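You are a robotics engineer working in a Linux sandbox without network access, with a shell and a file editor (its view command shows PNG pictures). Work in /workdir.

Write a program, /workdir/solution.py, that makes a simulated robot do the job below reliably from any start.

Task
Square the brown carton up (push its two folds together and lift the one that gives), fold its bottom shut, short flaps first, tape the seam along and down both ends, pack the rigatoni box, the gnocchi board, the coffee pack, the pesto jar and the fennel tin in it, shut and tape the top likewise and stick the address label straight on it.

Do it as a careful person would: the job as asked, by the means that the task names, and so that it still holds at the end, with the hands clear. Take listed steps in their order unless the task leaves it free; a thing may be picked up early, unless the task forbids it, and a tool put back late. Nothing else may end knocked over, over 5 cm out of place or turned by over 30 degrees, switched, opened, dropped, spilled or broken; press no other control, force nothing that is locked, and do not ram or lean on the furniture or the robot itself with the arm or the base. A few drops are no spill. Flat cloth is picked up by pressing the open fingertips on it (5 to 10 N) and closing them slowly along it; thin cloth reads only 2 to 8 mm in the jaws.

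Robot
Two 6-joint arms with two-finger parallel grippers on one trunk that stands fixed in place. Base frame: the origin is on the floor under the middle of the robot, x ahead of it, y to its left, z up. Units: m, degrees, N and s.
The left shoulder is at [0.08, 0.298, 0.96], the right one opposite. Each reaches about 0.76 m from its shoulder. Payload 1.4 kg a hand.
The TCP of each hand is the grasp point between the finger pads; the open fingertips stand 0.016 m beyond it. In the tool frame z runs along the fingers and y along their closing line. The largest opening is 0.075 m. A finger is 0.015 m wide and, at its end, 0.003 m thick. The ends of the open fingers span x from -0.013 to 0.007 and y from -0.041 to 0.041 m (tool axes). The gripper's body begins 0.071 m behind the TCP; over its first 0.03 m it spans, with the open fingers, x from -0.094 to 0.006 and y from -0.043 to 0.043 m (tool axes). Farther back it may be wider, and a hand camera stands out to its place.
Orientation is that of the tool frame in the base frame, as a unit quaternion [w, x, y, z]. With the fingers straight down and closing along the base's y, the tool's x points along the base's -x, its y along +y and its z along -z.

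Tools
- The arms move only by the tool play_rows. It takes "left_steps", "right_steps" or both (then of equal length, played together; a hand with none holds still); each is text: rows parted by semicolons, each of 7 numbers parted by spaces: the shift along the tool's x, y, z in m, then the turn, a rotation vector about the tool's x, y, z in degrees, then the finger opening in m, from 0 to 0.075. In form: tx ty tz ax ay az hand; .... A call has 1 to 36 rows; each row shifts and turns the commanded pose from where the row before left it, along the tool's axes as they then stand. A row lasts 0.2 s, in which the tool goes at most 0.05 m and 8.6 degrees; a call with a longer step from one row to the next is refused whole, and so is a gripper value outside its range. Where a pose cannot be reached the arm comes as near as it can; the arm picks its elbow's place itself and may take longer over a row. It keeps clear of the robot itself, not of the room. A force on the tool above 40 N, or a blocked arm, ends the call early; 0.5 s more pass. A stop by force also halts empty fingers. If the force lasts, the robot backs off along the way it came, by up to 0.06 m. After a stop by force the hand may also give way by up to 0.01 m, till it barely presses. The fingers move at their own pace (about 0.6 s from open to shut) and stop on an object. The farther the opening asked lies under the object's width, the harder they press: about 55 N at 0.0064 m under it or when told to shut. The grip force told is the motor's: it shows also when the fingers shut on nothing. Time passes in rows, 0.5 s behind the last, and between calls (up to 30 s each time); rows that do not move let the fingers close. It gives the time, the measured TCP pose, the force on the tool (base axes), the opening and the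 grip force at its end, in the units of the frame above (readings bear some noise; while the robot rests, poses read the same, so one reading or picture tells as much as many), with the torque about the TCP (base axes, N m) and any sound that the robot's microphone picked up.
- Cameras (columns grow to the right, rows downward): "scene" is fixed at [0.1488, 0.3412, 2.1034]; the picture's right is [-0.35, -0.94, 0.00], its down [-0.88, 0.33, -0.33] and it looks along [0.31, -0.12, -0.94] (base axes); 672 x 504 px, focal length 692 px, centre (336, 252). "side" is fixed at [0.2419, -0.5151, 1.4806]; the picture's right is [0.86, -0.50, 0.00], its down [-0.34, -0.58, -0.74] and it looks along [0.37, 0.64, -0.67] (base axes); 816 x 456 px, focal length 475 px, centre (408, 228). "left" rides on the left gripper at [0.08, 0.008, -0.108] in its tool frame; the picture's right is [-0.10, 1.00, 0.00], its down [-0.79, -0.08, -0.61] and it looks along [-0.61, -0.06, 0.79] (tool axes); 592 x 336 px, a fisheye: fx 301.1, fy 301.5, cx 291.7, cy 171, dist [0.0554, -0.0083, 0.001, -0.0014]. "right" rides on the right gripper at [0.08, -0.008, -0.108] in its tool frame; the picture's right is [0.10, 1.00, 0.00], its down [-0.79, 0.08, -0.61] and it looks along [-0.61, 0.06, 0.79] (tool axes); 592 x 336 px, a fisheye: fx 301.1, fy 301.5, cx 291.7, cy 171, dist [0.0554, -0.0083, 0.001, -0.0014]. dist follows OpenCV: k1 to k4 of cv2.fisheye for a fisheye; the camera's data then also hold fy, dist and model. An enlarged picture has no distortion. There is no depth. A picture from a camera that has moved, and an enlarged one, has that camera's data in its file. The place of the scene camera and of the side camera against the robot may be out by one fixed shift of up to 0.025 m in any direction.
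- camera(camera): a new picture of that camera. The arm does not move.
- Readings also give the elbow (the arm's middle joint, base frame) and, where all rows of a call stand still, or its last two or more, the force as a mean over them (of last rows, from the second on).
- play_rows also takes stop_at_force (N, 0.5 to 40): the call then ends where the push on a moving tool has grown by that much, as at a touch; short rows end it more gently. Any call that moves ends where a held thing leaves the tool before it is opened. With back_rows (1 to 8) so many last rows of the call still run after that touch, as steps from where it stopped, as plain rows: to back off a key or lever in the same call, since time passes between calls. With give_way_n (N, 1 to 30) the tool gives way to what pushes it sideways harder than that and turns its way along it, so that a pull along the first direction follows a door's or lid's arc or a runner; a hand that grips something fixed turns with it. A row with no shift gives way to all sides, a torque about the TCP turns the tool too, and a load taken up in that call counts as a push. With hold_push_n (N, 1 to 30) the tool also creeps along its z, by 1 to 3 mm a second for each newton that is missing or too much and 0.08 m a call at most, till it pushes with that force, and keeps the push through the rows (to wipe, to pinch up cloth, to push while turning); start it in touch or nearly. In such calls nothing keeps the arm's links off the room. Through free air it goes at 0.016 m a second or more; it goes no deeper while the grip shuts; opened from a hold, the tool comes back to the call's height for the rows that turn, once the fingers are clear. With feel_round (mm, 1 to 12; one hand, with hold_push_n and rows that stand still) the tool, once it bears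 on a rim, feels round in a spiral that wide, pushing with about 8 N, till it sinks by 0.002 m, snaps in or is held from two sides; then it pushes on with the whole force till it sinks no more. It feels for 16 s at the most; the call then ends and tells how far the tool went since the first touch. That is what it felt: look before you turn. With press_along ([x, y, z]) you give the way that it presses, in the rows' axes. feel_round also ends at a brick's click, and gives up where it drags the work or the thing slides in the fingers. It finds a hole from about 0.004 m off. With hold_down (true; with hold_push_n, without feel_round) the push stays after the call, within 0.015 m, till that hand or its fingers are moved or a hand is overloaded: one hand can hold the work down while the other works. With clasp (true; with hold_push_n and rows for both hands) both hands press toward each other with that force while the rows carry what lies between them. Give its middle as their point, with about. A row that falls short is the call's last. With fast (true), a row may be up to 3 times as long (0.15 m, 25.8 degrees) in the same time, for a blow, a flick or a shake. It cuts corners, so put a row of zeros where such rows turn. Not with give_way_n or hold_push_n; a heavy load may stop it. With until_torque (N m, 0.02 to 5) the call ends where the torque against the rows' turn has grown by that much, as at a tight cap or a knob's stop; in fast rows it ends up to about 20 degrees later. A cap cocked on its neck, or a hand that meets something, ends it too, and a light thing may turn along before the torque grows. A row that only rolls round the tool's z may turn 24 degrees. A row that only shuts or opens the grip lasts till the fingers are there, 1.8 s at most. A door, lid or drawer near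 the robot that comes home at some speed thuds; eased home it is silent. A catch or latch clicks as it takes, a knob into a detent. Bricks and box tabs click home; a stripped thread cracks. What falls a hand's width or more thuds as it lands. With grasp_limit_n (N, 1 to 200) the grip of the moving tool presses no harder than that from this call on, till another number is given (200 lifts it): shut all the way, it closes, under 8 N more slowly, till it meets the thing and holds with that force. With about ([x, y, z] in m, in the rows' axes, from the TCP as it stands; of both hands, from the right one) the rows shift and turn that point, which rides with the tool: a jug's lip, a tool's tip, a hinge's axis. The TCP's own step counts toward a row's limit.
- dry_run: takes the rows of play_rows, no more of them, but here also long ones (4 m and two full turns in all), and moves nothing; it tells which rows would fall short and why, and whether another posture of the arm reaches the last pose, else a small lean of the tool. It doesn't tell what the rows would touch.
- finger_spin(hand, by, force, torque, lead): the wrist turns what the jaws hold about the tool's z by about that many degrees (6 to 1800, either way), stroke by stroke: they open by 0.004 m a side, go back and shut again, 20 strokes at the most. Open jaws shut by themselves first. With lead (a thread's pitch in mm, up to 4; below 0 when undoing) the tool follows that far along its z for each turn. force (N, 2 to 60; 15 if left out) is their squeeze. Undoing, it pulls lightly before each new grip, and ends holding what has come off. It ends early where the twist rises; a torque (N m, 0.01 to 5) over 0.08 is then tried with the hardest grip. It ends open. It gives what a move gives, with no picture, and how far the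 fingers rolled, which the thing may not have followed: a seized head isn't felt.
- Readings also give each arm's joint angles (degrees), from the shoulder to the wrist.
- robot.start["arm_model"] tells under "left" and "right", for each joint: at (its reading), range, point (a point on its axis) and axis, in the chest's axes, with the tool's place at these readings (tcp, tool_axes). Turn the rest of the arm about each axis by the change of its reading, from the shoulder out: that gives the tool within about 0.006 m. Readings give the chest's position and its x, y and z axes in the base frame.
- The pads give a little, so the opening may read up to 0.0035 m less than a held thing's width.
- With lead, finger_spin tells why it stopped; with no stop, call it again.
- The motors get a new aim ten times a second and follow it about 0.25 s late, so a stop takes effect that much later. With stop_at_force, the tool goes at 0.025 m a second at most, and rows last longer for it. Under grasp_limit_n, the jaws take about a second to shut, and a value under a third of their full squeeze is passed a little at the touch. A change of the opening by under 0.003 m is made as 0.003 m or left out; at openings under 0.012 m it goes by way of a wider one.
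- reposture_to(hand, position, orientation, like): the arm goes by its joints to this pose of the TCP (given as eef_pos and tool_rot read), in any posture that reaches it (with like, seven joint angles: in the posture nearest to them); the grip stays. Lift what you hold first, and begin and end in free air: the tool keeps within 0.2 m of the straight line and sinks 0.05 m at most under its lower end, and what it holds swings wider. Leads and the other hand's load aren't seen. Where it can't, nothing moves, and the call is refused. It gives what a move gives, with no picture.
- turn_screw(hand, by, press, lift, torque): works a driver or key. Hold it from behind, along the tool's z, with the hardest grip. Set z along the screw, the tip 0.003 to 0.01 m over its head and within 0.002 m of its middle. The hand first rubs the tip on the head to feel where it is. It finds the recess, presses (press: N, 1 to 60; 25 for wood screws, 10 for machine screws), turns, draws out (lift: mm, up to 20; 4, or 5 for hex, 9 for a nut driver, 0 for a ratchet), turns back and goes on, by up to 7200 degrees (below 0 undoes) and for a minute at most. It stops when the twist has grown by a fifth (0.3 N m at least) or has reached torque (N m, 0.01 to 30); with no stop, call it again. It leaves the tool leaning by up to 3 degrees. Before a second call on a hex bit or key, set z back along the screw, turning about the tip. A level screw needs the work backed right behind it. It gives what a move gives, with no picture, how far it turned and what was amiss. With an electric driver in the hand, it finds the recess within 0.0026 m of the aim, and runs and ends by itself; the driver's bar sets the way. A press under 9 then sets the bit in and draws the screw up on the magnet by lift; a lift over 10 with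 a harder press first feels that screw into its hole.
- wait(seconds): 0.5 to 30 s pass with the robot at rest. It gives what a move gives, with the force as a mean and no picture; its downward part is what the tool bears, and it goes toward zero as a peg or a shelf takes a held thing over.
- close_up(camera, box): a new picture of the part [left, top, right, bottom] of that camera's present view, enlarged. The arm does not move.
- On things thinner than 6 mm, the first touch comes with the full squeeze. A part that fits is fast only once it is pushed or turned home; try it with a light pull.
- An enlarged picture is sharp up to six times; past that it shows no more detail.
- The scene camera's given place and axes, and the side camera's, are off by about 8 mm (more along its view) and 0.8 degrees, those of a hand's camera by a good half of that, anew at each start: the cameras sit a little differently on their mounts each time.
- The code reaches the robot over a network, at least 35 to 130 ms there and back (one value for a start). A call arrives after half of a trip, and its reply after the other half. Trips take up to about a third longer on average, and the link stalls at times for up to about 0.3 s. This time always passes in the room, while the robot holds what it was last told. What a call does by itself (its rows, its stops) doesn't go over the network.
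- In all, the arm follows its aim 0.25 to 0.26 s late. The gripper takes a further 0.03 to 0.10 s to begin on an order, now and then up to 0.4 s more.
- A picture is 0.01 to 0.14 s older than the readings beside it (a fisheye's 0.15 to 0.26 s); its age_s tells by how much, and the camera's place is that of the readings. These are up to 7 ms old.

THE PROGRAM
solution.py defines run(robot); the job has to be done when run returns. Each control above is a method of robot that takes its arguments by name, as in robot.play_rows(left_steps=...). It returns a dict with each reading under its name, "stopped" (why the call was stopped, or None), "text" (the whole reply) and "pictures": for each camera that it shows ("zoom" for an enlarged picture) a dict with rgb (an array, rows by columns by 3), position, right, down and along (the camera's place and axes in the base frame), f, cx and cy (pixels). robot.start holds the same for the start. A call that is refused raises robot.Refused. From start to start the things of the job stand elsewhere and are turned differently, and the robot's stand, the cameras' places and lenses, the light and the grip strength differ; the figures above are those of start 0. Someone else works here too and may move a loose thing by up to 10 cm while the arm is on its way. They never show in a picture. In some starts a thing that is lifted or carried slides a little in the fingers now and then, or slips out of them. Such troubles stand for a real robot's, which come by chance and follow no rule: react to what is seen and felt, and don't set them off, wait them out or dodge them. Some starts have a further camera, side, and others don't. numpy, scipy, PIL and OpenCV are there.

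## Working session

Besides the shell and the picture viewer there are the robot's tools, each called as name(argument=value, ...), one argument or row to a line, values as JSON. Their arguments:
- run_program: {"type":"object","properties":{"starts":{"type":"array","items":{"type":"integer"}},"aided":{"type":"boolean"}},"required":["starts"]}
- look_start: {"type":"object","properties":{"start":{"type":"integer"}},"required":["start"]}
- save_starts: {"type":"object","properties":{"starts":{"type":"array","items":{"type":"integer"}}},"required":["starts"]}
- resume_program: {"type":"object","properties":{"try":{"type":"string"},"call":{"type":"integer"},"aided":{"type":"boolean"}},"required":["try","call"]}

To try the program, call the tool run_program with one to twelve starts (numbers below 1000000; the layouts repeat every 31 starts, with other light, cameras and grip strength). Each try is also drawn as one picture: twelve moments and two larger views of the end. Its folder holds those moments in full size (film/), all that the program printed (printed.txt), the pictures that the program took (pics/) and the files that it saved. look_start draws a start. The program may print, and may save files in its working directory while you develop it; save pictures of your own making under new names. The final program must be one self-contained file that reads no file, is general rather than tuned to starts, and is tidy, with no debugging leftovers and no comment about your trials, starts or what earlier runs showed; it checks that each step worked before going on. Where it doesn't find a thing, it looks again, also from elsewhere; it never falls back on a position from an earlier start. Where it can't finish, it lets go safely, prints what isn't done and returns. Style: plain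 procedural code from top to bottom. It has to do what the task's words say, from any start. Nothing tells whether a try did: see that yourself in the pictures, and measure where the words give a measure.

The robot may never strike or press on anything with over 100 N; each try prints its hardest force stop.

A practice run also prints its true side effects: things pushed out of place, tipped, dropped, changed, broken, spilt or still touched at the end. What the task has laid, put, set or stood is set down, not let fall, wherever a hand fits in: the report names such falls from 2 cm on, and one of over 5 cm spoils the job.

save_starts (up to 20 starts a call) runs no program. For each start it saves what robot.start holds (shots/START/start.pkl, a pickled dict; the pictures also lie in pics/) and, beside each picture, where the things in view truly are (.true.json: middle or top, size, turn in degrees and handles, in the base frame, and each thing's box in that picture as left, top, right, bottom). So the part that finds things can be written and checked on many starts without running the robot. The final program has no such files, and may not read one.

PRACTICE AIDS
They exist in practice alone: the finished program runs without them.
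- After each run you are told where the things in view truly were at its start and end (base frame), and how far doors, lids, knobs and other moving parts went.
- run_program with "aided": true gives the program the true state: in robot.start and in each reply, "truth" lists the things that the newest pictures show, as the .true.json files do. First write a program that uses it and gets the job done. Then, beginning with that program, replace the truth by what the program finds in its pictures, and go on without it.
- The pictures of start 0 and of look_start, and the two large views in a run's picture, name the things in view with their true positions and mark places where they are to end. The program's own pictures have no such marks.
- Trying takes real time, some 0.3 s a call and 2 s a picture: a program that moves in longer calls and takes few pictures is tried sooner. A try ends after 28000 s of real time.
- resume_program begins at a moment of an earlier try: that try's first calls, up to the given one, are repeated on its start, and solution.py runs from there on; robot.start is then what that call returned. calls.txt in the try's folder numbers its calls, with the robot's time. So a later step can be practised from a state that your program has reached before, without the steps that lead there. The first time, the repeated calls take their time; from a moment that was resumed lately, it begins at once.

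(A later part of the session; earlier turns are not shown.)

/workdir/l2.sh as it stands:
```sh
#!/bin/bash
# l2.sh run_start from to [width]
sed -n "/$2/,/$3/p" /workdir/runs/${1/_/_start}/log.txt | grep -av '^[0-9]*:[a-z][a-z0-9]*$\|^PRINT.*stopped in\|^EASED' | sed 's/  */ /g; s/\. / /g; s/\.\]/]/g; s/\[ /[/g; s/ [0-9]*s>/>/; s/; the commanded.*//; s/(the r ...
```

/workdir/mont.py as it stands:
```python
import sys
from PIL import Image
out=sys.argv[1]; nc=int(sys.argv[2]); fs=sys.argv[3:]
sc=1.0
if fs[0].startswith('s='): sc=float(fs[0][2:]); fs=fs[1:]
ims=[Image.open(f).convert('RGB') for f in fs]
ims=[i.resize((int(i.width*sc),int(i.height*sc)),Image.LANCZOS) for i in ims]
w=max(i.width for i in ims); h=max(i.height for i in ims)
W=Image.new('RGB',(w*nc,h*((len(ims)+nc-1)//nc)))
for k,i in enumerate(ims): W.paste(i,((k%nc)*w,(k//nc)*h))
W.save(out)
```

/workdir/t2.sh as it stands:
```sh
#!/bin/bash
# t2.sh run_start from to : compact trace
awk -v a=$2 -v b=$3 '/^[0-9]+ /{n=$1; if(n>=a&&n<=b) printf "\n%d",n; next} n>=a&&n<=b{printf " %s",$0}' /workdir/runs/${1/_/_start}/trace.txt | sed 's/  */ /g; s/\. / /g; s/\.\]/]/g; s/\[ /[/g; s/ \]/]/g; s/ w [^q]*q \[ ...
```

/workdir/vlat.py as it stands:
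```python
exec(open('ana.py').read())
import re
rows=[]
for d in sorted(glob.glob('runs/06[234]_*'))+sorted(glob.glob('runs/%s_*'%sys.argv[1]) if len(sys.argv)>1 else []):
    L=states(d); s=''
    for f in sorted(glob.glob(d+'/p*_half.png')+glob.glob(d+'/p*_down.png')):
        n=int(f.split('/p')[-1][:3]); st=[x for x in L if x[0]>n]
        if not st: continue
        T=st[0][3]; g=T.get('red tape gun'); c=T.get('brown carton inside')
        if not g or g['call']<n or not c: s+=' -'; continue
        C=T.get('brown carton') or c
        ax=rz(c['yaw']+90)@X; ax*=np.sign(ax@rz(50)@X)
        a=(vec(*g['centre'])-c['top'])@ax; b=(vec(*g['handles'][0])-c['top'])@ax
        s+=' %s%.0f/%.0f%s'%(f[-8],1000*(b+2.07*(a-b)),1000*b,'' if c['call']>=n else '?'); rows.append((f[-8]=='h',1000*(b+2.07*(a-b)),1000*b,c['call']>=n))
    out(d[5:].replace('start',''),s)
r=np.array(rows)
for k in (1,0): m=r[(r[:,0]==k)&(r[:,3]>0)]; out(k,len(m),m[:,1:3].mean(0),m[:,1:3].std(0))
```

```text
truly, at the end (base frame, m): brown carton middle [0.55, -0.034, 0.797], turned -99.0 degrees; rigatoni box middle [0.508, -0.051, 0.768], turned 76.0 degrees; brown carton inside top [0.465, -0.021, 0.748], turned -99.0 degrees; gnocchi board middle [0.441, -0.052, 0.795], turned -101.0 degrees; coffee pack middle [0.443, -0.035, 0.766], turned 81.0 degrees; pesto jar middle [0.526, 0.037, 0.774], turned 163.0 degrees; fennel tin middle [0.46, 0.056, 0.774], turned -17.0 degrees; address label middle [0.511, -0.026, 0.855], turned -7.0 degrees; brown carton right top flap middle [0.451, -0.1, 0.849], turned to 89.9 degrees (shut 90.0, open 0.0); brown carton right wall middle [0.445, -0.142, 0.797], turned to 88.9 degrees (shut 90.0, open 0.0); brown carton back top flap middle [0.421, -0.017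, 0.853], turned to 90.1 degrees (shut 90.0, open 0.0); brown carton back wall middle [0.378, -0.01, 0.797], turned to 91.1 degrees (shut 90.0, open 0.0); red tape gun middle [0.43, -0.463, 0.769], turned 10.0 degrees; brown carton left top flap middle [0.477, 0.056, 0.849], turned to 89.9 degrees (shut 90.0, open 0.0); brown carton right bottom flap middle [0.451, -0.1, 0.745], turned to 89.7 degrees (shut 90.0, open 0.0); brown carton left wall middle [0.483, 0.098, 0.797], turned to 88.9 degrees (shut 90.0, open 0.0)
truly, parts that move: brown carton front bottom flap turns from 90 (shut) to 0 (open) degrees: 0 at the start, -1.4 to 90.3 on the way, 90 at the end; brown carton left bottom flap turns from 90 (shut) to 0 (open) degrees: 0 at the start, 0 to 116.6 on the way, 89.7 at the end; brown carton back bottom flap turns from 90 (shut) to 0 (open) degrees: 0 at the start, 0 to 90.3 on the way, 90 at the end; brown carton left wall turns from 90 (shut) to 0 (open) degrees: 2 at the start, 2 to 135 on the way, 88.9 at the end; brown carton right bottom flap turns from 90 (shut) to 0 (open) degrees: -0 at the start, -0 to 114.3 on the way, 89.7 at the end; brown carton back wall turns from 90 (shut) to 0 (open) degrees: 178 at the start, 45 to 178 on the way, 91.1 at the end; brown carton right wall turns from 90 (shut) to 0 (open) degrees: 2 at the start, 2 to 135 on the way, 88.9 at the end; brown carton left top flap turns from 90 (shut) to 0 (open) degrees: 0 at the start, -1.2 to 111.8 on the way, 89.9 at the end

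start 85: the program ran to its end; ended at 1078 s after 579 calls; force stops 0; side effects: none; picture: runs/071_start85/film.png
truly, at the start (base frame, m): brown carton middle [0.393, -0.043, 0.742], turned -73.0 degrees; rigatoni box middle [0.575, 0.179, 0.761], turned -2.0 degrees; brown carton inside top [0.346, -0.057, 0.828], turned -73.0 degrees; gnocchi board middle [0.608, 0.323, 0.748], turned -105.0 degrees; coffee pack middle [0.618, -0.011, 0.76], turned 81.0 degrees; pesto jar middle [0.336, 0.407, 0.766], turned -47.0 degrees; fennel tin middle [0.37, 0.191, 0.76], turned 125.0 degrees; address label middle [0.669, -0.318, 0.815], turned -73.0 degrees; brown carton left wall middle [0.383, -0.009, 0.749], turned to 2.0 degrees (shut 90.0, open 0.0); brown carton left bottom flap middle [0.292, -0.037, 0.749], turned to 0.0 degrees (shut 90.0, open 0.0); brown carton front bottom flap middle [0.299, -0.072, 0.742], turned to 0.0 degrees (shut 90.0, open 0.0); brown carton left top flap middle [0.474, 0.019, 0.749], turned to 0.0 degrees (shut 90.0, open 0.0); brown carton back bottom flap middle [0.349, -0.234, 0.752], turned to 0.0 degrees (shut 90.0, open 0.0); brown carton front top flap middle [0.488, -0.014, 0.742], turned to 0.0 degrees (shut 90.0, open 0.0); brown carton right bottom flap middle [0.363, -0.267, 0.745], turned to -0.0 degrees (shut 90.0, open 0.0); brown carton back wall middle [0.443, -0.205, 0.752], turned to 178.0 degrees (shut 90.0, open 0.0)
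truly, at the end (base frame, m): brown carton middle [0.544, -0.059, 0.797], turned -103.0 degrees; rigatoni box middle [0.505, -0.075, 0.768], turned -106.0 degrees; brown carton inside top [0.46, -0.039, 0.748], turned -103.0 degrees; gnocchi board middle [0.435, -0.058, 0.755], turned -103.0 degrees; coffee pack middle [0.435, -0.057, 0.784], turned 77.0 degrees; pesto jar middle [0.454, 0.027, 0.774], turned -99.0 degrees; fennel tin middle [0.52, 0.015, 0.767], turned 143.0 degrees; address label middle [0.498, -0.045, 0.855], turned -13.0 degrees; brown carton right top flap middle [0.441, -0.116, 0.849], turned to 90.0 degrees (shut 90.0, open 0.0); brown carton right wall middle [0.431, -0.158, 0.797], turned to 89.7 degrees (shut 90.0, open 0.0); brown carton back top flap middle [0.417, -0.03, 0.853], turned to 90.2 degrees (shut 90.0, open 0.0); brown carton back wall middle [0.375, -0.02, 0.797], turned to 90.3 degrees (shut 90.0, open 0.0); brown carton right bottom flap middle [0.441, -0.116, 0.745], turned to 89.7 degrees (shut 90.0, open 0.0); red tape gun middle [0.438, -0.46, 0.769], turned 12.0 degrees; brown carton left top flap middle [0.478, 0.037, 0.849], turned to 90.0 degrees (shut 90.0, open 0.0); brown carton left wall middle [0.488, 0.079, 0.797], turned to 89.7 degrees (shut 90.0, open 0.0)
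truly, parts that move: brown carton left wall turns from 90 (shut) to 0 (open) degrees: 2 at the start, 2 to 135 on the way, 89.7 at the end; brown carton left bottom flap turns from 90 (shut) to 0 (open) degrees: 0 at the start, 0 to 114.7 on the way, 89.7 at the end; brown carton front bottom flap turns from 90 (shut) to 0 (open) degrees: 0 at the start, 0 to 90.3 on the way, 90 at the end; brown carton left top flap turns from 90 (shut) to 0 (open) degrees: 0 at the start, 0 to 116.8 on the way, 90 at the end; brown carton back bottom flap turns from 90 (shut) to 0 (open) degrees: 0 at the start, 0 to 90.3 on the way, 90 at the end; brown carton front top flap turns from 90 (shut) to 0 (open) degrees: 0 at the start, -10.1 to 90.3 on the way, 90.2 at the end; brown carton right bottom flap turns from 90 (shut) to 0 (open) degrees: -0 at the start, -0 to 118.8 on the way, 89.7 at the end; brown carton back wall turns from 90 (shut) to 0 (open) degrees: 178 at the start, 45 to 178 on the way, 90.3 at the end

start 87: the program ran to its end; ended at 1226 s after 653 calls; force stops 0; side effects: none; picture: runs/071_start87/film.png
truly, at the start (base frame, m): brown carton middle [0.469, -0.008, 0.742], turned -76.0 degrees; rigatoni box middle [0.406, 0.342, 0.761], turned 80.0 degrees; brown carton inside top [0.421, -0.02, 0.828], turned -76.0 degrees; gnocchi board middle [0.588, 0.366, 0.748], turned -26.0 degrees; coffee pack middle [0.719, -0.004, 0.76], turned -43.0 degrees; pesto jar middle [0.738, 0.326, 0.766], turned -153.0 degrees; fennel tin middle [0.692, 0.145, 0.76], turned 159.0 degrees; address label middle [0.793, -0.253, 0.815], turned -65.0 degrees; brown carton left bottom flap middle [0.369, 0.004, 0.749], turned to 0.0 degrees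 (shut 90.0, open 0.0); brown carton front bottom flap middle [0.373, -0.031, 0.742], turned to 0.0 degrees (shut 90.0, open 0.0); brown carton left wall middle [0.461, 0.026, 0.749], turned to 2.0 degrees (shut 90.0, open 0.0); brown carton back bottom flap middle [0.413, -0.196, 0.752], turned to 0.0 degrees (shut 90.0, open 0.0); brown carton left top flap middle [0.553, 0.049, 0.749], turned to 0.0 degrees (shut 90.0, open 0.0); brown carton right bottom flap middle [0.425, -0.23, 0.745], turned to -0.0 degrees (shut 90.0, open 0.0); brown carton front top flap middle [0.565, 0.015, 0.742], turned to 0.0 degrees (shut 90.0, open 0.0); brown carton back wall middle [0.509, -0.173, 0.752], turned to 178.0 degrees (shut 90.0, open 0.0)
truly, at the end (base frame, m): brown carton middle [0.54, -0.058, 0.797], turned -102.0 degrees; rigatoni box middle [0.498, -0.076, 0.768], turned -104.0 degrees; brown carton inside top [0.455, -0.04, 0.748], turned -102.0 degrees; gnocchi board middle [0.428, -0.062, 0.755], turned -101.0 degrees; coffee pack middle [0.43, -0.061, 0.783], turned -102.0 degrees; pesto jar middle [0.448, 0.026, 0.774], turned -121.0 degrees; fennel tin middle [0.514, 0.013, 0.767], turned -158.0 degrees; address label middle [0.487, -0.052, 0.855], turned -11.0 degrees; brown carton right top flap middle [0.438, -0.117, 0.849], turned to 89.9 degrees (shut 90.0, open 0.0); brown carton right wall middle [0.429, -0.159, 0.797], turned to 89.8 degrees (shut 90.0, open 0.0); brown carton back top flap middle [0.412, -0.031, 0.853], turned to 90.2 degrees (shut 90.0, open 0.0); brown carton back wall middle [0.37, -0.022, 0.797], turned to 90.2 degrees (shut 90.0, open 0.0); brown carton right bottom flap middle [0.438, -0.117, 0.745], turned to 89.7 degrees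 (shut 90.0, open 0.0); brown carton left top flap middle [0.471, 0.037, 0.849], turned to 89.9 degrees (shut 90.0, open 0.0); brown carton left wall middle [0.48, 0.079, 0.797], turned to 89.8 degrees (shut 90.0, open 0.0); brown carton front top flap middle [0.497, -0.049, 0.853], turned to 90.2 degrees (shut 90.0, open 0.0)
truly, parts that move: brown carton left bottom flap turns from 90 (shut) to 0 (open) degrees: 0 at the start, 0 to 112 on the way, 89.7 at the end; brown carton front bottom flap turns from 90 (shut) to 0 (open) degrees: 0 at the start, 0 to 90.3 on the way, 90 at the end; brown carton left wall turns from 90 (shut) to 0 (open) degrees: 2 at the start, 2 to 135 on the way, 89.8 at the end; brown carton back bottom flap turns from 90 (shut) to 0 (open) degrees: 0 at the start, 0 to 90.3 on the way, 90 at the end; brown carton left top flap turns from 90 (shut) to 0 (open) degrees: 0 at the start, 0 to 118 on the way, 89.9 at the end; brown carton right bottom flap turns from 90 (shut) to 0 (open) degrees: -0 at the start, -0 to 115.8 on the way, 89.7 at the end; brown carton front top flap turns from 90 (shut) to 0 (open) degrees: 0 at the start, -8.7 to 90.3 on the way, 90.2 at the end; brown carton back wall turns from 90 (shut) to 0 (open) degrees: 178 at the start, 45 to 178 on the way, 90.2 at the end
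Stopped: the rigatoni box is not in the jaws
Stopped: the pesto jar is not where it was seen

start 88: the program ran to its end; ended at 1117 s after 595 calls; force stops 0; side effects: none; picture: runs/071_start88/film.png
truly, at the start (base frame, m): brown carton middle [0.356, -0.133, 0.742], turned -74.0 degrees; rigatoni box middle [0.506, 0.095, 0.761], turned 82.0 degrees; brown carton inside top [0.309, -0.147, 0.828], turned -74.0 degrees; gnocchi board middle [0.457, 0.339, 0.748], turned 0.0 degrees; coffee pack middle [0.462, 0.222, 0.76], turned -164.0 degrees; pesto jar middle [0.365, 0.134, 0.766], turned -124.0 degrees; fennel tin middle [0.348, 0.237, 0.76], turned -154.0 degrees; address label middle [0.698, -0.339, 0.815], turned -104.0 degrees; brown carton left bottom flap middle [0.255, -0.126, 0.749], turned to 0.0 degrees (shut 90.0, open 0.0); brown carton left wall middle [0.347, -0.099, 0.749], turned to 2.0 degrees (shut 90.0, open 0.0); brown carton front bottom flap middle [0.262, -0.16, 0.742], turned to 0.0 degrees (shut 90.0, open 0.0); brown carton left top flap middle [0.438, -0.072, 0.749], turned to 0.0 degrees (shut 90.0, open 0.0); brown carton front top flap middle [0.451, -0.105, 0.742], turned to 0.0 degrees (shut 90.0, open 0.0); brown carton back bottom flap middle [0.309, -0.323, 0.752], turned to 0.0 degrees (shut 90.0, open 0.0); brown carton back wall middle [0.404, -0.296, 0.752], turned to 178.0 degrees (shut 90.0, open 0.0); brown carton right bottom flap middle [0.323, -0.356, 0.745], turned to -0.0 degrees (shut 90.0, open 0.0)
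truly, at the end (base frame, m): brown carton middle [0.523, -0.055, 0.797], turned -106.0 degrees; rigatoni box middle [0.411, -0.047, 0.785], turned 73.0 degrees; brown carton inside top [0.439, -0.031, 0.748], turned -106.0 degrees; gnocchi board middle [0.413, -0.042, 0.755], turned 73.0 degrees; coffee pack middle [0.475, -0.071, 0.767], turned 69.0 degrees; pesto jar middle [0.43, 0.042, 0.774], turned -104.0 degrees; fennel tin middle [0.496, 0.027, 0.767], turned -140.0 degrees; address label middle [0.472, -0.036, 0.855], turned -16.0 degrees; brown carton right wall middle [0.405, -0.148, 0.797], turned to 89.8 degrees (shut 90.0, open 0.0); brown carton right top flap middle [0.417, -0.106, 0.849], turned to 89.9 degrees (shut 90.0, open 0.0); brown carton back top flap middle [0.397, -0.019, 0.853], turned to 90.2 degrees (shut 90.0, open 0.0); brown carton back wall middle [0.356, -0.006, 0.797], turned to 90.2 degrees (shut 90.0, open 0.0); brown carton right bottom flap middle [0.417, -0.106, 0.745], turned to 89.7 degrees (shut 90.0, open 0.0); brown carton left top flap middle [0.462, 0.045, 0.849], turned to 89.9 degrees (shut 90.0, open 0.0); brown carton left wall middle [0.474, 0.086, 0.797], turned to 89.8 degrees (shut 90.0, open 0.0); brown carton front top flap middle [0.481, -0.043, 0.853], turned to 90.2 degrees (shut 90.0, open 0.0)
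truly, parts that move: brown carton left bottom flap turns from 90 (shut) to 0 (open) degrees: 0 at the start, 0 to 110.3 on the way, 89.7 at the end; brown carton left wall turns from 90 (shut) to 0 (open) degrees: 2 at the start, 2 to 135 on the way, 89.8 at the end; brown carton front bottom flap turns from 90 (shut) to 0 (open) degrees: 0 at the start, 0 to 90.3 on the way, 90 at the end; brown carton left top flap turns from 90 (shut) to 0 (open) degrees: 0 at the start, 0 to 111.9 on the way, 89.9 at the end; brown carton front top flap turns from 90 (shut) to 0 (open) degrees: 0 at the start, -9 to 90.3 on the way, 90.2 at the end; brown carton back bottom flap turns from 90 (shut) to 0 (open) degrees: 0 at the start, 0 to 90.3 on the way, 90 at the end; brown carton back wall turns from 90 (shut) to 0 (open) degrees: 178 at the start, 45 to 178 on the way, 90.2 at the end; brown carton right bottom flap turns from 90 (shut) to 0 (open) degrees: -0 at the start, -0 to 116.6 on the way, 89.7 at the end
Stopped: stopped in row 3 (right hand): the held thing left the tool; the commanded pose is now the measured one
Stopped: the gnocchi board is not where it was seen

start 91: the program ran to its end; ended at 1303 s after 697 calls; force stops 0; side effects: none; picture: runs/071_start91/film.png
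truly, at the start (base frame, m): brown carton middle [0.404, -0.083, 0.742], turned -91.0 degrees; rigatoni box middle [0.388, 0.302, 0.761], turned -100.0 degrees; brown carton inside top [0.354, -0.082, 0.828], turned -91.0 degrees; gnocchi board middle [0.571, 0.216, 0.748], turned -112.0 degrees; coffee pack middle [0.373, 0.167, 0.76], turned -128.0 degrees; pesto jar middle [0.623, -0.036, 0.766], turned 113.0 degrees; fennel tin middle [0.344, 0.425, 0.76], turned -180.0 degrees; address label middle [0.691, -0.286, 0.815], turned -99.0 degrees; brown carton front bottom flap middle [0.305, -0.082, 0.742], turned to 0.0 degrees (shut 90.0, open 0.0); brown carton left bottom flap middle [0.309, -0.046, 0.749], turned to 0.0 degrees (shut 90.0, open 0.0); brown carton back bottom flap middle [0.303, -0.251, 0.752], turned to 0.0 degrees (shut 90.0, open 0.0); brown carton left wall middle [0.404, -0.048, 0.749], turned to 2.0 degrees (shut 90.0, open 0.0); brown carton back wall middle [0.402, -0.253, 0.752], turned to 178.0 degrees (shut 90.0, open 0.0); brown carton front top flap middle [0.503, -0.084, 0.742], turned to 0.0 degrees (shut 90.0, open 0.0); brown carton left top flap middle [0.499, -0.049, 0.749], turned to 0.0 degrees (shut 90.0, open 0.0); brown carton back top flap middle [0.501, -0.254, 0.752], turned to 0.0 degrees (shut 90.0, open 0.0)
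truly, at the end (base frame, m): brown carton middle [0.55, -0.006, 0.797], turned -105.0 degrees; rigatoni box middle [0.505, -0.02, 0.768], turned 72.0 degrees; brown carton inside top [0.467, 0.017, 0.748], turned -105.0 degrees; gnocchi board middle [0.441, 0.002, 0.794], turned 75.0 degrees; coffee pack middle [0.44, 0.0, 0.766], turned 75.0 degrees; pesto jar middle [0.463, 0.085, 0.774], turned -166.0 degrees; fennel tin middle [0.528, 0.068, 0.767], turned 121.0 degrees; address label middle [0.511, 0.013, 0.855], turned -15.0 degrees; brown carton right wall middle [0.434, -0.101, 0.797], turned to 89.8 degrees (shut 90.0, open 0.0); brown carton back wall middle [0.383, 0.039, 0.797], turned to 90.2 degrees (shut 90.0, open 0.0); brown carton right top flap middle [0.446, -0.059, 0.849], turned to 89.9 degrees (shut 90.0, open 0.0); brown carton back top flap middle [0.424, 0.028, 0.853], turned to 90.2 degrees (shut 90.0, open 0.0); brown carton left top flap middle [0.487, 0.092, 0.849], turned to 89.9 degrees (shut 90.0, open 0.0); brown carton left wall middle [0.499, 0.134, 0.797], turned to 89.8 degrees (shut 90.0, open 0.0); red tape gun middle [0.455, -0.45, 0.769], turned 11.0 degrees; brown carton back bottom flap middle [0.424, 0.028, 0.742], turned to 90.0 degrees (shut 90.0, open 0.0)
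truly, parts that move: brown carton front bottom flap turns from 90 (shut) to 0 (open) degrees: 0 at the start, 0 to 90.3 on the way, 90 at the end; brown carton left bottom flap turns from 90 (shut) to 0 (open) degrees: 0 at the start, 0 to 115.3 on the way, 89.7 at the end; brown carton back bottom flap turns from 90 (shut) to 0 (open) degrees: 0 at the start, 0 to 90.3 on the way, 90 at the end; brown carton left wall turns from 90 (shut) to 0 (open) degrees: 2 at the start, 2 to 135 on the way, 89.8 at the end; brown carton back wall turns from 90 (shut) to 0 (open) degrees: 178 at the start, 45 to 178 on the way, 90.2 at the end; brown carton front top flap turns from 90 (shut) to 0 (open) degrees: 0 at the start, -9.7 to 90.3 on the way, 90.2 at the end; brown carton left top flap turns from 90 (shut) to 0 (open) degrees: 0 at the start, 0 to 115.5 on the way, 89.9 at the end; brown carton back top flap turns from 90 (shut) to 0 (open) degrees: 0 at the start, -13.4 to 90.3 on the way, 90.2 at the end
Stopped: the tape is not cut

start 64: the program ran to its end; ended at 1061 s after 570 calls; force stops 0; side effects: none; picture: runs/071_start64/film.png
truly, at the start (base frame, m): brown carton middle [0.456, -0.049, 0.742], turned -77.0 degrees; rigatoni box middle [0.374, 0.235, 0.761], turned 13.0 degrees; brown carton inside top [0.408, -0.061, 0.828], turned -77.0 degrees; gnocchi board middle [0.398, 0.373, 0.748], turned -45.0 degrees; coffee pack middle [0.521, 0.235, 0.76], turned -77.0 degrees; pesto jar middle [0.655, 0.243, 0.766], turned 39.0 degrees; fennel tin middle [0.527, 0.429, 0.76], turned 86.0 degrees; address label middle [0.735, -0.213, 0.815], turned -58.0 degrees; brown carton left bottom flap middle [0.355, -0.037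, 0.749], turned to 0.0 degrees (shut 90.0, open 0.0); brown carton front bottom flap middle [0.36, -0.072, 0.742], turned to 0.0 degrees (shut 90.0, open 0.0); brown carton left wall middle [0.448, -0.015, 0.749], turned to 2.0 degrees (shut 90.0, open 0.0); brown carton back bottom flap middle [0.399, -0.237, 0.752], turned to 0.0 degrees (shut 90.0, open 0.0); brown carton back wall middle [0.496, -0.214, 0.752], turned to 178.0 degrees (shut 90.0, open 0.0); brown carton left top flap middle [0.54, 0.007, 0.749], turned to 0.0 degrees (shut 90.0, open 0.0); brown carton front top flap middle [0.552, -0.026, 0.742], turned to 0.0 degrees (shut 90.0, open 0.0); brown carton back top flap middle [0.592, -0.191, 0.752], turned to 0.0 degrees (shut 90.0, open 0.0)
truly, at the end (base frame, m): brown carton middle [0.516, -0.02, 0.797], turned -42.0 degrees; rigatoni box middle [0.511, -0.064, 0.768], turned -45.0 degrees; brown carton inside top [0.459, -0.084, 0.748], turned -42.0 degrees; gnocchi board middle [0.461, -0.116, 0.755], turned -42.0 degrees; coffee pack middle [0.462, -0.115, 0.784], turned -41.0 degrees; pesto jar middle [0.396, -0.057, 0.774], turned 134.0 degrees; fennel tin middle [0.44, -0.008, 0.767], turned 81.0 degrees; address label middle [0.735, -0.213, 0.815], turned -58.0 degrees; red tape gun middle [0.32, -0.403, 0.767], turned 73.0 degrees; brown carton back top flap middle [0.424, -0.124, 0.88], turned to 52.2 degrees (shut 90.0, open 0.0); brown carton back wall middle [0.401, -0.15, 0.797], turned to 90.2 degrees (shut 90.0, open 0.0); brown carton left top flap middle [0.4, -0.032, 0.851], turned to 87.6 degrees (shut 90.0, open 0.0); brown carton left wall middle [0.368, -0.004, 0.797], turned to 89.8 degrees (shut 90.0, open 0.0);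 brown carton back bottom flap middle [0.43, -0.118, 0.742], turned to 90.0 degrees (shut 90.0, open 0.0); brown carton right top flap middle [0.518, -0.137, 0.851], turned to 87.6 degrees (shut 90.0, open 0.0); brown carton front top flap middle [0.494, -0.045, 0.879], turned to 52.5 degrees (shut 90.0, open 0.0)
truly, parts that move: brown carton left bottom flap turns from 90 (shut) to 0 (open) degrees: 0 at the start, 0 to 118.6 on the way, 89.7 at the end; brown carton front bottom flap turns from 90 (shut) to 0 (open) degrees: 0 at the start, 0 to 90.3 on the way, 90 at the end; brown carton left wall turns from 90 (shut) to 0 (open) degrees: 2 at the start, 2 to 135 on the way, 89.8 at the end; brown carton back bottom flap turns from 90 (shut) to 0 (open) degrees: 0 at the start, 0 to 90.3 on the way, 90 at the end; brown carton back wall turns from 90 (shut) to 0 (open) degrees: 178 at the start, 45 to 178 on the way, 90.2 at the end; brown carton left top flap turns from 90 (shut) to 0 (open) degrees: 0 at the start, 0 to 118.6 on the way, 87.6 at the end; brown carton front top flap turns from 90 (shut) to 0 (open) degrees: 0 at the start, -0.1 to 90.3 on the way, 52.5 at the end; brown carton back top flap turns from 90 (shut) to 0 (open) degrees: 0 at the start, -1.7 to 90.3 on the way, 52.2 at the end
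Stopped: the gnocchi board is not in the jaws
Stopped: stopped in row 7 (right hand): the held thing left the tool; the commanded pose is now the measured one
Not done: the tape gun does not lie as it lay.
Not done (the tape gun was not found): taping the top, sticking the label on.

start 100: the program ran to its end; ended at 1145 s after 615 calls; force stops 0; side effects: none; picture: runs/071_start100/film.png
truly, at the start (base frame, m): rigatoni box middle [0.367, 0.136, 0.761], turned -170.0 degrees; brown carton inside top [0.372, -0.113, 0.828], turned -101.0 degrees; gnocchi board middle [0.416, 0.263, 0.748], turned 7.0 degrees; coffee pack middle [0.626, -0.042, 0.76], turned -127.0 degrees; pesto jar middle [0.566, 0.331, 0.766], turned -179.0 degrees; fennel tin middle [0.57, 0.213, 0.76], turned 171.0 degrees; address label middle [0.676, -0.366, 0.815], turned -107.0 degrees; brown carton front bottom flap middle [0.324, -0.103, 0.742], turned to 0.0 degrees (shut 90.0, open 0.0); brown carton left bottom flap middle [0.335, -0.069, 0.749], turned to 0.0 degrees (shut 90.0, open 0.0); brown carton left wall middle [0.428, -0.088, 0.749], turned to 2.0 degrees (shut 90.0, open 0.0); brown carton back bottom flap middle [0.291, -0.27, 0.752], turned to 0.0 degrees (shut 90.0, open 0.0); brown carton back wall middle [0.388, -0.289, 0.752], turned to 178.0 degrees (shut 90.0, open 0.0); brown carton right bottom flap middle [0.288, -0.305, 0.745], turned to -0.0 degrees (shut 90.0, open 0.0); brown carton right wall middle [0.381, -0.324, 0.745], turned to 2.0 degrees (shut 90.0, open 0.0); brown carton left top flap middle [0.521, -0.106, 0.749], turned to 0.0 degrees (shut 90.0, open 0.0); brown carton front top flap middle [0.518, -0.141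, 0.742], turned to 0.0 degrees (shut 90.0, open 0.0)
truly, at the end (base frame, m): brown carton middle [0.562, -0.054, 0.797], turned -102.0 degrees; rigatoni box middle [0.52, -0.07, 0.768], turned 75.0 degrees; brown carton inside top [0.477, -0.035, 0.748], turned -102.0 degrees; gnocchi board middle [0.449, -0.057, 0.755], turned -102.0 degrees; coffee pack middle [0.449, -0.052, 0.783], turned -102.0 degrees; pesto jar middle [0.469, 0.035, 0.774], turned -164.0 degrees; fennel tin middle [0.534, 0.022, 0.767], turned -152.0 degrees; address label middle [0.515, -0.039, 0.856], turned -12.0 degrees; brown carton right wall middle [0.451, -0.154, 0.797], turned to 89.8 degrees (shut 90.0, open 0.0); brown carton right top flap middle [0.46, -0.112, 0.849], turned to 89.9 degrees (shut 90.0, open 0.0); brown carton back top flap middle [0.434, -0.026, 0.853], turned to 90.2 degrees (shut 90.0, open 0.0); brown carton back wall middle [0.392, -0.017, 0.797], turned to 90.2 degrees (shut 90.0, open 0.0); brown carton right bottom flap middle [0.46, -0.112, 0.745], turned to 89.7 degrees (shut 90.0, open 0.0); brown carton left top flap middle [0.494, 0.042, 0.849], turned to 89.9 degrees (shut 90.0, open 0.0); red tape gun middle [0.45, -0.511, 0.769], turned 12.0 degrees; brown carton left wall middle [0.503, 0.084, 0.797], turned to 89.8 degrees (shut 90.0, open 0.0)
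truly, parts that move: brown carton front bottom flap turns from 90 (shut) to 0 (open) degrees: 0 at the start, 0 to 90.3 on the way, 90 at the end; brown carton left bottom flap turns from 90 (shut) to 0 (open) degrees: 0 at the start, 0 to 113.5 on the way, 89.7 at the end; brown carton left wall turns from 90 (shut) to 0 (open) degrees: 2 at the start, 2 to 135 on the way, 89.8 at the end; brown carton back bottom flap turns from 90 (shut) to 0 (open) degrees: 0 at the start, 0 to 90.3 on the way, 90 at the end; brown carton back wall turns from 90 (shut) to 0 (open) degrees: 178 at the start, 45 to 178 on the way, 90.2 at the end; brown carton right bottom flap turns from 90 (shut) to 0 (open) degrees: -0 at the start, -0 to 118.7 on the way, 89.7 at the end; brown carton right wall turns from 90 (shut) to 0 (open) degrees: 2 at the start, 2 to 135 on the way, 89.8 at the end; brown carton left top flap turns from 90 (shut) to 0 (open) degrees: 0 at the start, 0 to 108.5 on the way, 89.9 at the end
Stopped: the fingers did not get round the rigatoni box
```

```bash
cd /workdir; python3 mont.py v/m.png 5 s=0.5 $(for n in 75 80 82 83 85 87 88 91 100; do echo runs/071_start$n/end_s.png; done); ./l2.sh 071_86 '<s7' END 3000; echo; ./l2.sh 071_64 '<s7' END 1500; echo; ./l2.sh 071_89 '<s5' END 2500; echo; ./l2.sh 071_91 '<turn' '<s8' 2500
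```

```text
<s7 484>|L495 45,-8/48 s0.63 [53 55]|<turn1 495>|gun 1.29 1.38 5|gun 1.20 1.47 3|handle 1.48 [7 2] 0.0 13.0|edge 11|up [-5 14 26]|on [-5 30 26]|sunk -9|!! 521 heard: snap|further 0.11|further 0.12|end [-5 10 -6]|over [-7 13 -15]|far wall [-25 -33 0]|PRINT 547 the tape is not cut|gun 1.35 1.02 12|gun 1.17 1.48 6|back [1 14] 26.0|handle 1.56 [8 -1] -1.0 0.0|gun 1.33 1.21 10|back [6 19] 9.0|L578 46,-11/51 g1 s0.62 off [12 -25] [53 45] ftf=43|L589 45,-6/51 s0.60 [54 45] ftf=43|<turn1 589>|gun 0.98 1.38 6|gun 1.26 1.48 6|handle 1.48 [9 3] 0.0 3.0|!! 607 heard: snap, rip|edge 9|up [-4 2 25]|on [2 9 28]|sunk 14|!! 622 heard: snap|further 0.11|further 0.12|end [-36 -20 -13]|over [-4 -17 24]|over [-5 -8 23]|over [-6 0 24]|far wall [-32 -42 7]|!! 634 heard: snap|PRINT 643 the tape is not cut|gun 1.34 1.20 6|back [10 16] 12.0|L664 31,7/43 s0.72 off [-144 136]|!! 665 left hand out of reach, approached as far as the arm can: row 12 (row 12: the arm would meet the robot'|666:STOP btf=90 ftf=90 lbf=90 ltf=90 rtf=90 rw=90|PRINT 666 out of reach|L675 31,7/43 s0.66|!! 676 left hand out of reach, approached as far as the arm can: row 18 (row 18: the arm would meet the robot'|677:STOP btf=90 ftf=90 lbf=90 ltf=90 rtf=90 rw=90|PRINT 677 out of reach|L688 31,7/43 s0.69|!! 689 left hand out of reach, approached as far as the arm can: row 12 (row 12: the arm would meet the robot'|690:STOP btf=90 ftf=90 lbf=90 ltf=90 rtf=90 rw=90|PRINT 690 out of reach|L699 31,7/43 s0.63|marks [0 0 1] [2 1 1 0] [0 6 5 5]|!! 704 left hand out of reach, approached as far as the arm can: row 12 (row 12: the arm would meet the robot'|705:STOP btf=90 ftf=90 lbf=90 ltf=90 rtf=90 rw=90|PRINT 705 out of reach|L714 31,7/43 s0.66|!! 715 left hand out of reach, approached as far as the arm can: row 18 (row 18: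 the arm would meet the robot'|716:STOP btf=90 ftf=90 lbf=90 ltf=90 rtf=90 rw=90|PRINT 716 out of reach|L727 31,7/43 s0.70|!! 728 left hand out of reach, approached as far as the arm can: row 18 (row 18: the arm would meet the robot'|729:STOP btf=90 ftf=90 lbf=90 ltf=90 rtf=90 rw=90|PRINT 729 out of reach|L740 31,7/43 s0.65|<turn1 740>|gun 0.66 0.31 155|gun 1.34 1.48 7|handle 1.47 [8 3] 0.0 0.0|!! 758 heard: snap, rip|edge 10|up [0 5 25]|on [4 8 26]|sunk 14|!! 770 left hand out of reach, approached as far as the arm can: row 6 (row 6: the arm would meet the robot's |771:STOP bbf=90 btf=90 ftf=90 lbf=90 ltf=90 rtf=90 rw=90|PRINT 771 out of reach|gun 1.37 1.53 4|back [39 52] 6.0|handle 1.28 [1 -7] 1.0 15.0|gun 1.36 1.01 7|gun 1.44 1.50 8|back [2 12] 11.0|L808 29,20/20 s0.59 off [-22 125]|!! 811 left hand out of reach, approached as far as the arm can: row 8 (row 8: the arm would meet the robot's |812:STOP btf=90 ftf=90 lbf=90 ltf=90 rtf=90 rw=90|PRINT 812 out of reach|!! 815 left hand out of reach, approached as far as the arm can: row 1 (row 1: the arm would meet the robot's |816:STOP btf=90 ftf=90 lbf=90 ltf=90 rtf=90 rw=90|!! 817 left hand out of reach, approached as far as the arm can: row 1 

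<s7 478>|L489 45,-9/50 s0.73 [52 54]|<turn1 489>|gun 1.46 1.09 8|gun 1.28 1.49 3|handle 1.37 [3 -2] 0.0 20.0|!! 499 row 7 (right): the held thing left the tool|500:STOP btf=52 fbf=90 ftf=52 lbf=90 ltf=88 rtf=88 rw=90|gun 0.35 0.40 192|gun 0.35 0.55 31|gun 0.40 0.58 42|gun 0.56 0.82 110|gun 0.49 0.62 91|gun 0.43 0.70 65|gun 0.75 1.09 66|PRINT 521 Not done: the tape gun does not lie as it lay.|L525 45,-9/49 s0.70|L536 46,-4/-13 s0.66|marks [1 1 1] [0 0 1 0] [1 1 0 0]|L551 45,-9/49 s0.71|<turn1 551>|gun 0.36 0.40 192|gun 0.39 0.58 41|gun 0.38 0.57 41|gun 0.55 0.81 109|gun 0.51 0.64 104|gun 0.43 0.76 61|gun 0.73 1.13 68|PRINT 564 Not done (the tape gun was not found): taping the top, sticking the label on.|tape_top tape_seam tried fetch_gun|END 570 1061.0

<s5 254>|seek rig 1.32|faint 1.01 1.31 True|rig 1.01 e[321 72] -14 |r fen 1.6/8/-4|in [2 -1 -0]|l cof 1.7/-0/-0|r cof 1.4/1/2|in [1 1 1]|l pes 1.7/-3/-1|r pes 1.7/2/-5|in [1 -0 0]|l rig 0.4/-11/-22|PRINT 335 the rigatoni box moved|seek rig 1.30|faint 1.00 1.31 True|rig 1.00 e[321 74] -14 |l rig 0.4/-14/-18|PRINT 350 the rigatoni box is not in the jaws|seek rig 1.33|faint 1.00 0.84 False|faint 1.17 0.60 True|faint 0.97 1.33 True|rig 0.97 e[320 74] -11 |l rig 0.4/-16/-23|PRINT 371 the rigatoni box is not in the jaws|seek rig 1.31|faint 1.01 0.91 False|faint 1.15 0.90 True|faint 0.99 1.32 True|rig 0.99 e[319 72] -11 |l rig 0.4/-14/-22|PRINT 392 the rigatoni box is not in the jaws|seek rig 1.34|faint 1.00 0.63 False|faint 0.66 0.56 False|faint 1.03 1.35 True|rig 1.03 e[321 73] -14 |l rig 0.3/-11/-26|PRINT 413 the rigatoni box is not in the jaws|seek rig 1.37|faint 1.00 1.38 True|rig 1.00 e[324 70] -14 |l rig 0.4/-5/-23|PRINT 428 the rigatoni box is not in the jaws|seek rig 1.37|faint 0.99 1.38 True|rig 0.99 e[326 71] -14 |l rig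 0.4/-10/-23|PRINT 443 the rigatoni box is not in the jaws|seek rig 1.36|faint 0.93 1.38 True|faint 0.93 1.38 True|faint 0.41 0.64 False|faint 0.74 0.27 False|faint 0.99 1.38 False|faint 0.86 0.26 False|faint 0.60 0.54 False|plan gno 27|seek rig 1.35|faint 1.02 0.83 False|faint 1.15 0.87 True|faint 1.12 1.35 True|rig 1.12 e[256 64] -25 |l rig 0.4/11/-20|PRINT 492 the rigatoni box moved|seek rig 1.35|faint 1.09 1.34 True|rig 1.09 e[255 64] -25 |plan gno 22|seek rig 1.34|faint 1.01 0.67 False|faint 1.16 0.85 True|faint 1.21 1.34 True|rig 1.21 e[189 52] -28 |plan gno 17|seek rig 1.30|faint 1.13 1.30 False|faint 1.21 1.30 True|rig 1.21 e[161 39] -19 |plan gno 16|l gno 1.7/1/-2|seek rig 1.53|faint 0.75 0.46 False|!! 551 row 7 (left): the arm was blocked (forearm on something outside)|552:STOP bbf=90 rbf=90 rw=90|!! 553 the left forearm leant on something, up to 7 N | hardest press of base, trunk or arm so far: 40 N|!! 554 the left forearm leant on something, up to 7 N | hardest press of base, trunk or arm so far: 40 N|!! 555 row 5 (left): the arm was blocked|556:STOP bbf=90 rbf=90 rw=90|!! 557 row 3 (left): the arm was blocked|558:STOP bbf=90 rbf=90 rw=90|!! 559 the left forearm leant on something, up to 6 N | hardest press of base, trunk or arm so far: 40 N|!! 560 row 4 (left): the arm was blocked|561:STOP bbf=90 rbf=90 rw=90|pack_goods find_goods seek_good look_at|!! 562 hardest press of base, trunk or arm so far: 40 N|!! 563 hardest press 

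<turn0 153>|gun 1.27 1.33 5|gun 1.42 1.50 6|handle 1.48 [2 3] 1.0 14.0|edge 9 MUTE|edge 8|up [-1 20 26]|on [-2 35 23]|sunk -3|end [-4 -5 -2]|over [-2 9 -15]|far wall [-1 -1 -18]|!! 205 heard: snap|cut 52 0|gun 1.23 1.48 3|back [9 10] -2.0|L219 43,-12/53 s0.85|L230 45,-8/-1 s0.69|marks [21 36 38] [25 26 25 27] [32 31 30 29]|<s4 234>|L246 43,-7/-0 s0.66|L258 37,-17/1 s0.66 off [-62 -3]|L269 43,-17/1 s0.71|<s5 269>|l fen 1.2/0/-2|r fen 1.6/1/-2|in [1 -2 0]|l rig 1.7/-0/0|cof 1.31 e[2 1] -1 |r rig 1.3/-1/2|in [-0 -0 -1]|cof 1.31 e[3 2] -1 |l cof 1.7/-2/1|r cof 1.3/0/2|in [2 0 -0]|l gno 1.7/-3/-1|r gno 1.4/0/3|in [2 0 -1]|l pes 0.6/-15/1|r pes 1.7/1/-7|in [2 -0 -1]|L413 43,-17/1 s0.75|<s6 413>|L424 42,-6/2 s0.73|L428 42,-7/2 s0.59 [4 0]|L436 42,-6/1 s0.65 [-0 -1]|L477 43,-6/-1 s0.66 [55 55]|<s7 477>|L488 46,-11/50 s0.62 [55 55]|<turn1 488>|gun 1.24 0.89 10|gun 1.45 1.54 6|handle 1.40 [1 0] 0.0 17.0|edge 9|up [-0 20 25]|on [-1 35 23]|!! 510 heard: snap, rip|sunk 5|!! 518 heard: snap|further 0.11|further 0.12|end [-3 3 -5]|over [-1 8 -16]|far wall [-1 1 -20]|PRINT 540 the tape is not cut|gun 1.25 1.49 7|back [21 9] 16.0|L556 48,-13/48 s0.58 off [16 -21]|L567 46,2/-13 s0.59|marks [1 1 1] [1 1 2 1] [0 1 1 1]|L582 46,-10/48 s0.60|<turn1 582>|gun 1.25 0.57 29|gun 1.29 1.51 6|handle 1.54 [7 3] 1.0 2.0|!! 599 heard: snap, rip|edge 12|up [4 10 26]|on [2 33 28]|sunk -10|end [-3 -4 -3]|over [1 10 -14]|far wall [2 2 -20]|!! 627 heard: snap, rip, snap|cut 52 2|gun 1.24 1.45 5|back [16 17] 1.0|L641 46,-9/48 s0.68|L652 46,2/-14 s0.66|marks [32 33 33] [13 13 13 14] [42 40 41 40]|<s8 656>
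```

View /workdir/v/m.png

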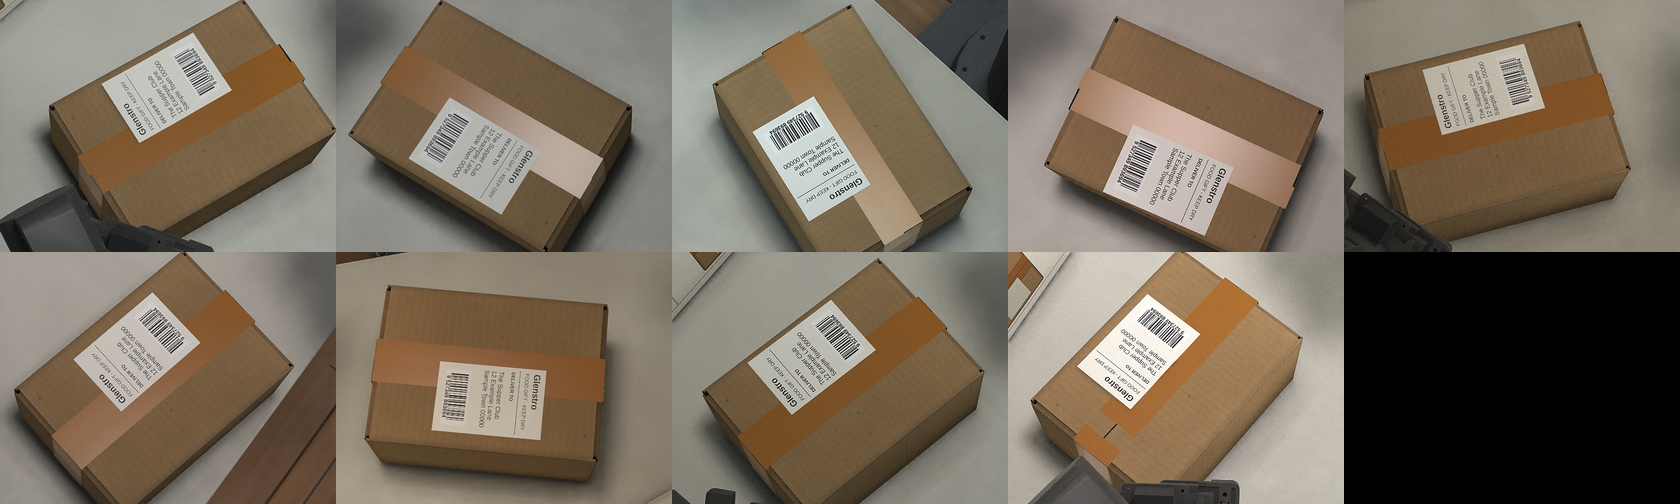

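```bash
cd /workdir && export OMP_NUM_THREADS=1 OPENBLAS_NUM_THREADS=1; sed -i "s#sorted(glob.glob('runs/06\[234\]_\*'))+##" vlat.py; python3 vlat.py 071; for n in 75 80 82 83 85 87 88 100 89 64; do echo $n $(grep -a "^edge\|^sunk\|heard\|^marks\|^further\|^cut" runs/071_start$n/log.txt | paste -sd'|' | sed 's/  */ /g' | cut -c1-330); done; echo; for d in runs/06[34]_*; do echo ${d:5} $(grep -a "^sunk\|heard" $d/log.txt | sed 's/!! [0-9]* heard: //' | paste -sd'|'| cut -c1-130); done
```

```text
071_100  h7/-15 d9/-14 h-9/-14 d-10/-10
071_64  h3/-8 d0/-3
071_75  h0/-2 d-2/-4 h-3/-2 d2/-2
071_80  h-5/-5 d-2/-4 h8/-3 d4/-4
071_82  h2/-0 d0/-2 h2/-15 d3/-12
071_83  h4/3 d9/20 h2/2 d6/6 h1/1 d2/5
071_85  h-1/-1 d6/15 h-2/-5 d-2/-4
071_86  h-2/-4 d-2/-2 h-18/-4 d-7/39 h-9/-1 d-2/-19 h-27/-21
071_87  h2/-3 d2/-4 h-3/-6 d-2/-7
071_88  h1/-1 d-2/-3 h1/-1 d-2/-5
071_89  h1/2 d3/-0
071_91  h8/-16 d7/-7 h17/-5 d17/-1 h5/0 d3/0
1 26 [-0.579 -4.805] [8.333 6.202]
0 25 [ 1.629 -0.938] [ 5.444 11.296]
75 edge 9|sunk -2|!! 195 heard: snap|cut 52 -5|marks [13 29 32] [18 17 16 16] [24 23 23 23]|edge 14|sunk 3|!! 511 heard: snap|cut 52 -6|marks [23 23 24] [12 10 11 11] [30 30 29 28]
80 edge 11|sunk -9|!! 206 heard: snap|cut 52 -5|marks [ 6 10 10] [17 17 18 17] [25 26 25 26]|edge 11|sunk -4|!! 563 heard: snap, rip, snap|cut 52 -5|marks [ 8 9 12] [13 10 10 10] [36 33 33 33]
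82 edge 12|sunk -1|!! 199 heard: snap|cut 52 -4|marks [ 8 8 10] [32 31 31 31] [38 35 35 35]|edge 11 MUTE|edge 11|sunk -3|!! 511 heard: snap, rip, snap|cut 52 -5|marks [8 9 9] [15 14 13 12] [42 40 39 38]
83 edge 21|sunk 14|!! 228 heard: snap|cut 52 -37|marks [ 8 8 14] [21 20 22 22] [28 27 27 26]|edge 10|sunk 12|!! 534 heard: snap, rip, snap|cut 52 -5|edge 17|sunk 14|!! 592 heard: snap, rip, snap|cut 52 -26|marks [12 18 20] [17 15 14 12] [36 36 35 34]
85 edge 12|sunk 2|!! 206 heard: snap|cut 52 -25|marks [29 31 31] [23 21 20 23] [33 33 33 32]|edge 15|sunk 1|!! 509 heard: snap, rip, snap|cut 52 -8|marks [29 30 30] [15 14 11 11] [42 42 42 39]
87 edge 11|sunk -7|!! 226 heard: snap|cut 52 -2|marks [ 8 8 10] [15 14 14 15] [29 28 27 26]|edge 10|sunk -6|further 0.116|!! 581 heard: snap, rip|!! 583 heard: snap|cut 52 -1|marks [7 8 8] [13 11 11 11] [32 32 32 32]
88 edge 13|sunk 5|!! 205 heard: snap|cut 52 -2|marks [7 7 8] [27 28 27 28] [39 38 39 39]|edge 9|sunk -5|!! 523 heard: snap, rip, snap|cut 52 3|marks [7 8 8] [14 13 12 12] [44 43 43 42]
100 edge 12|sunk -4|!! 196 heard: snap|cut 52 -7|marks [ 5 32 34] [21 20 20 20] [29 28 27 28]|!! 515 heard: snap, rip|edge 15|sunk -4|further 0.116|further 0.121|!! 538 heard: snap, rip|!! 545 heard: snap, rip, snap|cut 52 -7|marks [ 0 30 30] [15 12 12 11] [39 38 38 37]
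89 edge 14|sunk -2|!! 201 heard: snap|cut 52 -7|marks [38 39 39] [21 20 20 18] [30 30 29 30]
64 edge 15|sunk -7|!! 195 heard: snap|cut 52 -0|marks [ 8 8 12] [20 20 19 19] [36 36 35 34]|marks [1 1 1] [0 0 1 0] [1 1 0 0]

063_start62 sunk -1|snap|sunk 9|snap
063_start63 sunk 2|snap|snap, rip|sunk 1|snap
063_start65
063_start66 sunk -7|snap|snap, rip|sunk 2|snap, rip, snap
063_start67 sunk -5|snap|snap, rip|sunk -8|snap
063_start68 sunk -0|snap|snap, rip|sunk -2|snap, rip|sunk -6|snap, rip, snap
063_start69 sunk -7|snap, rip|snap|sunk -10|snap|snap, rip|sunk -4|snap, rip|snap, rip|snap|snap, rip|sunk -8|snap, rip|snap, rip|snap|snap, r
063_start70 sunk 1|snap|snap, rip|sunk -5|snap
063_start71 sunk -5|snap|snap, rip|sunk -3|snap
063_start72
063_start73 sunk 7|snap|sunk 4|snap, rip, snap
063_start74 sunk 4|snap|sunk 6|snap, rip|snap
064_start65 sunk 2|snap|sunk 3|snap
064_start72 sunk -3|snap|sunk -0|snap
064_start75 sunk -5|snap
064_start76 sunk -3|snap|sunk 7|snap, rip, snap
064_start77 sunk -3|snap|sunk 5|snap
064_start79 sunk 2|snap|sunk 3|snap, rip|snap
064_start81 sunk -6|snap|sunk 1|snap, rip, snap
064_start84 sunk 2|snap|sunk 9|snap, rip, snap
064_start86 sunk -4|snap
064_start89
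064_start90 sunk 1|snap|sunk 2|snap, rip, snap
064_start92 sunk 3|snap|sunk 0|snap, rip, snap
```

```bash
cd /workdir && ./l2.sh 071_89 'cal' '<s0' 800; ./l2.sh 071_86 'cal' '<s0' 800; ls runs/071_start64/pics | awk -F_ '$1>=0' | grep png | tail -22 | paste -sd' '; python3 mont.py v/m.png 3 s=0.8 runs/071_start64/p499_STOP.png $(ls runs/071_start64/pics/*scene.png | tail -1) $(ls runs/071_start64/pics/*right.png | tail -4); ./t2.sh 071_64 494 504 200
```

```text
cal [-4.68 -2.22 0 ] -0.2 [array([0.4, 0.4, -0 , -0.3, 0.1, 0.6]), array([0.3, -0.4, 0.7, 0.7, 1.5, 1.1])]|seek rig 1.30|faint 0.56 0.54 False|faint 0.46 0.58 False|faint 0.85 1.31 False|faint 0.43 1.31 True|faint 0.69 0.36 False|gun 1.40 1.30 2|<s0 68>
cal [-2.73 -6.19 0 ] -0.7 [array([0.2, 0.5, -0.3, -1.6, -2 , 2.8]), array([-0.3, -0.6, 0 , 1.2, 0.5, -2.2])]|seek gno 1.15|faint 0.90 0.68 False|faint 1.18 1.09 True|gno 1.18 e[491 43] 70 |seek rig 1.22|gun 1.35 1.10 4|gun 1.40 1.44 8|<s0 64>
563_right.png 565_right.png 567_right.png 569_zoom.png 570_left.png 571_right.png 581_zoom.png 582_left.png 583_right.png 585_zoom.png 586_left.png 587_right.png 596_zoom.png 597_left.png 598_right.png 599_scene.png 601_right.png 603_right.png 605_right.png 607_right.png 609_right.png 611_right.png
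494 r [.449 -.442 .89] e [-3 4 -1] ff [0 0 0] F [0 0 -1]
496 r [.451 -.442 .75] e [-3 4 1] ff [0 0 0] F [-2 -1 5]
497 r [.472 -.467 .75] e [-4 7 0] ff [0 0 0] F [-1 2 2]
498 r [.649 -.387 .815] e [-1 7 0] ff [0 0 0] F [-1 1 -6]
499 r [.647 -.388 1.005] e [6 9 14] ff [0 0 0] F [0 2 -2] !! stopped in row 7 (right hand): the held thing left the tool; the commanded pose is now the measured one ['stopped in row 7 (right hand): th
502 l [.365 .12 .965] e [0 0 0] ff [0 0 0] F [0 0 0]
503 l [.35 .15 1.047] e [1 1 0] ff [0 0 0] F [-3 1 -3]
504 r [.478 -.459 .993] e [0 0 0] ff [0 0 0] F [0 1 0]
```

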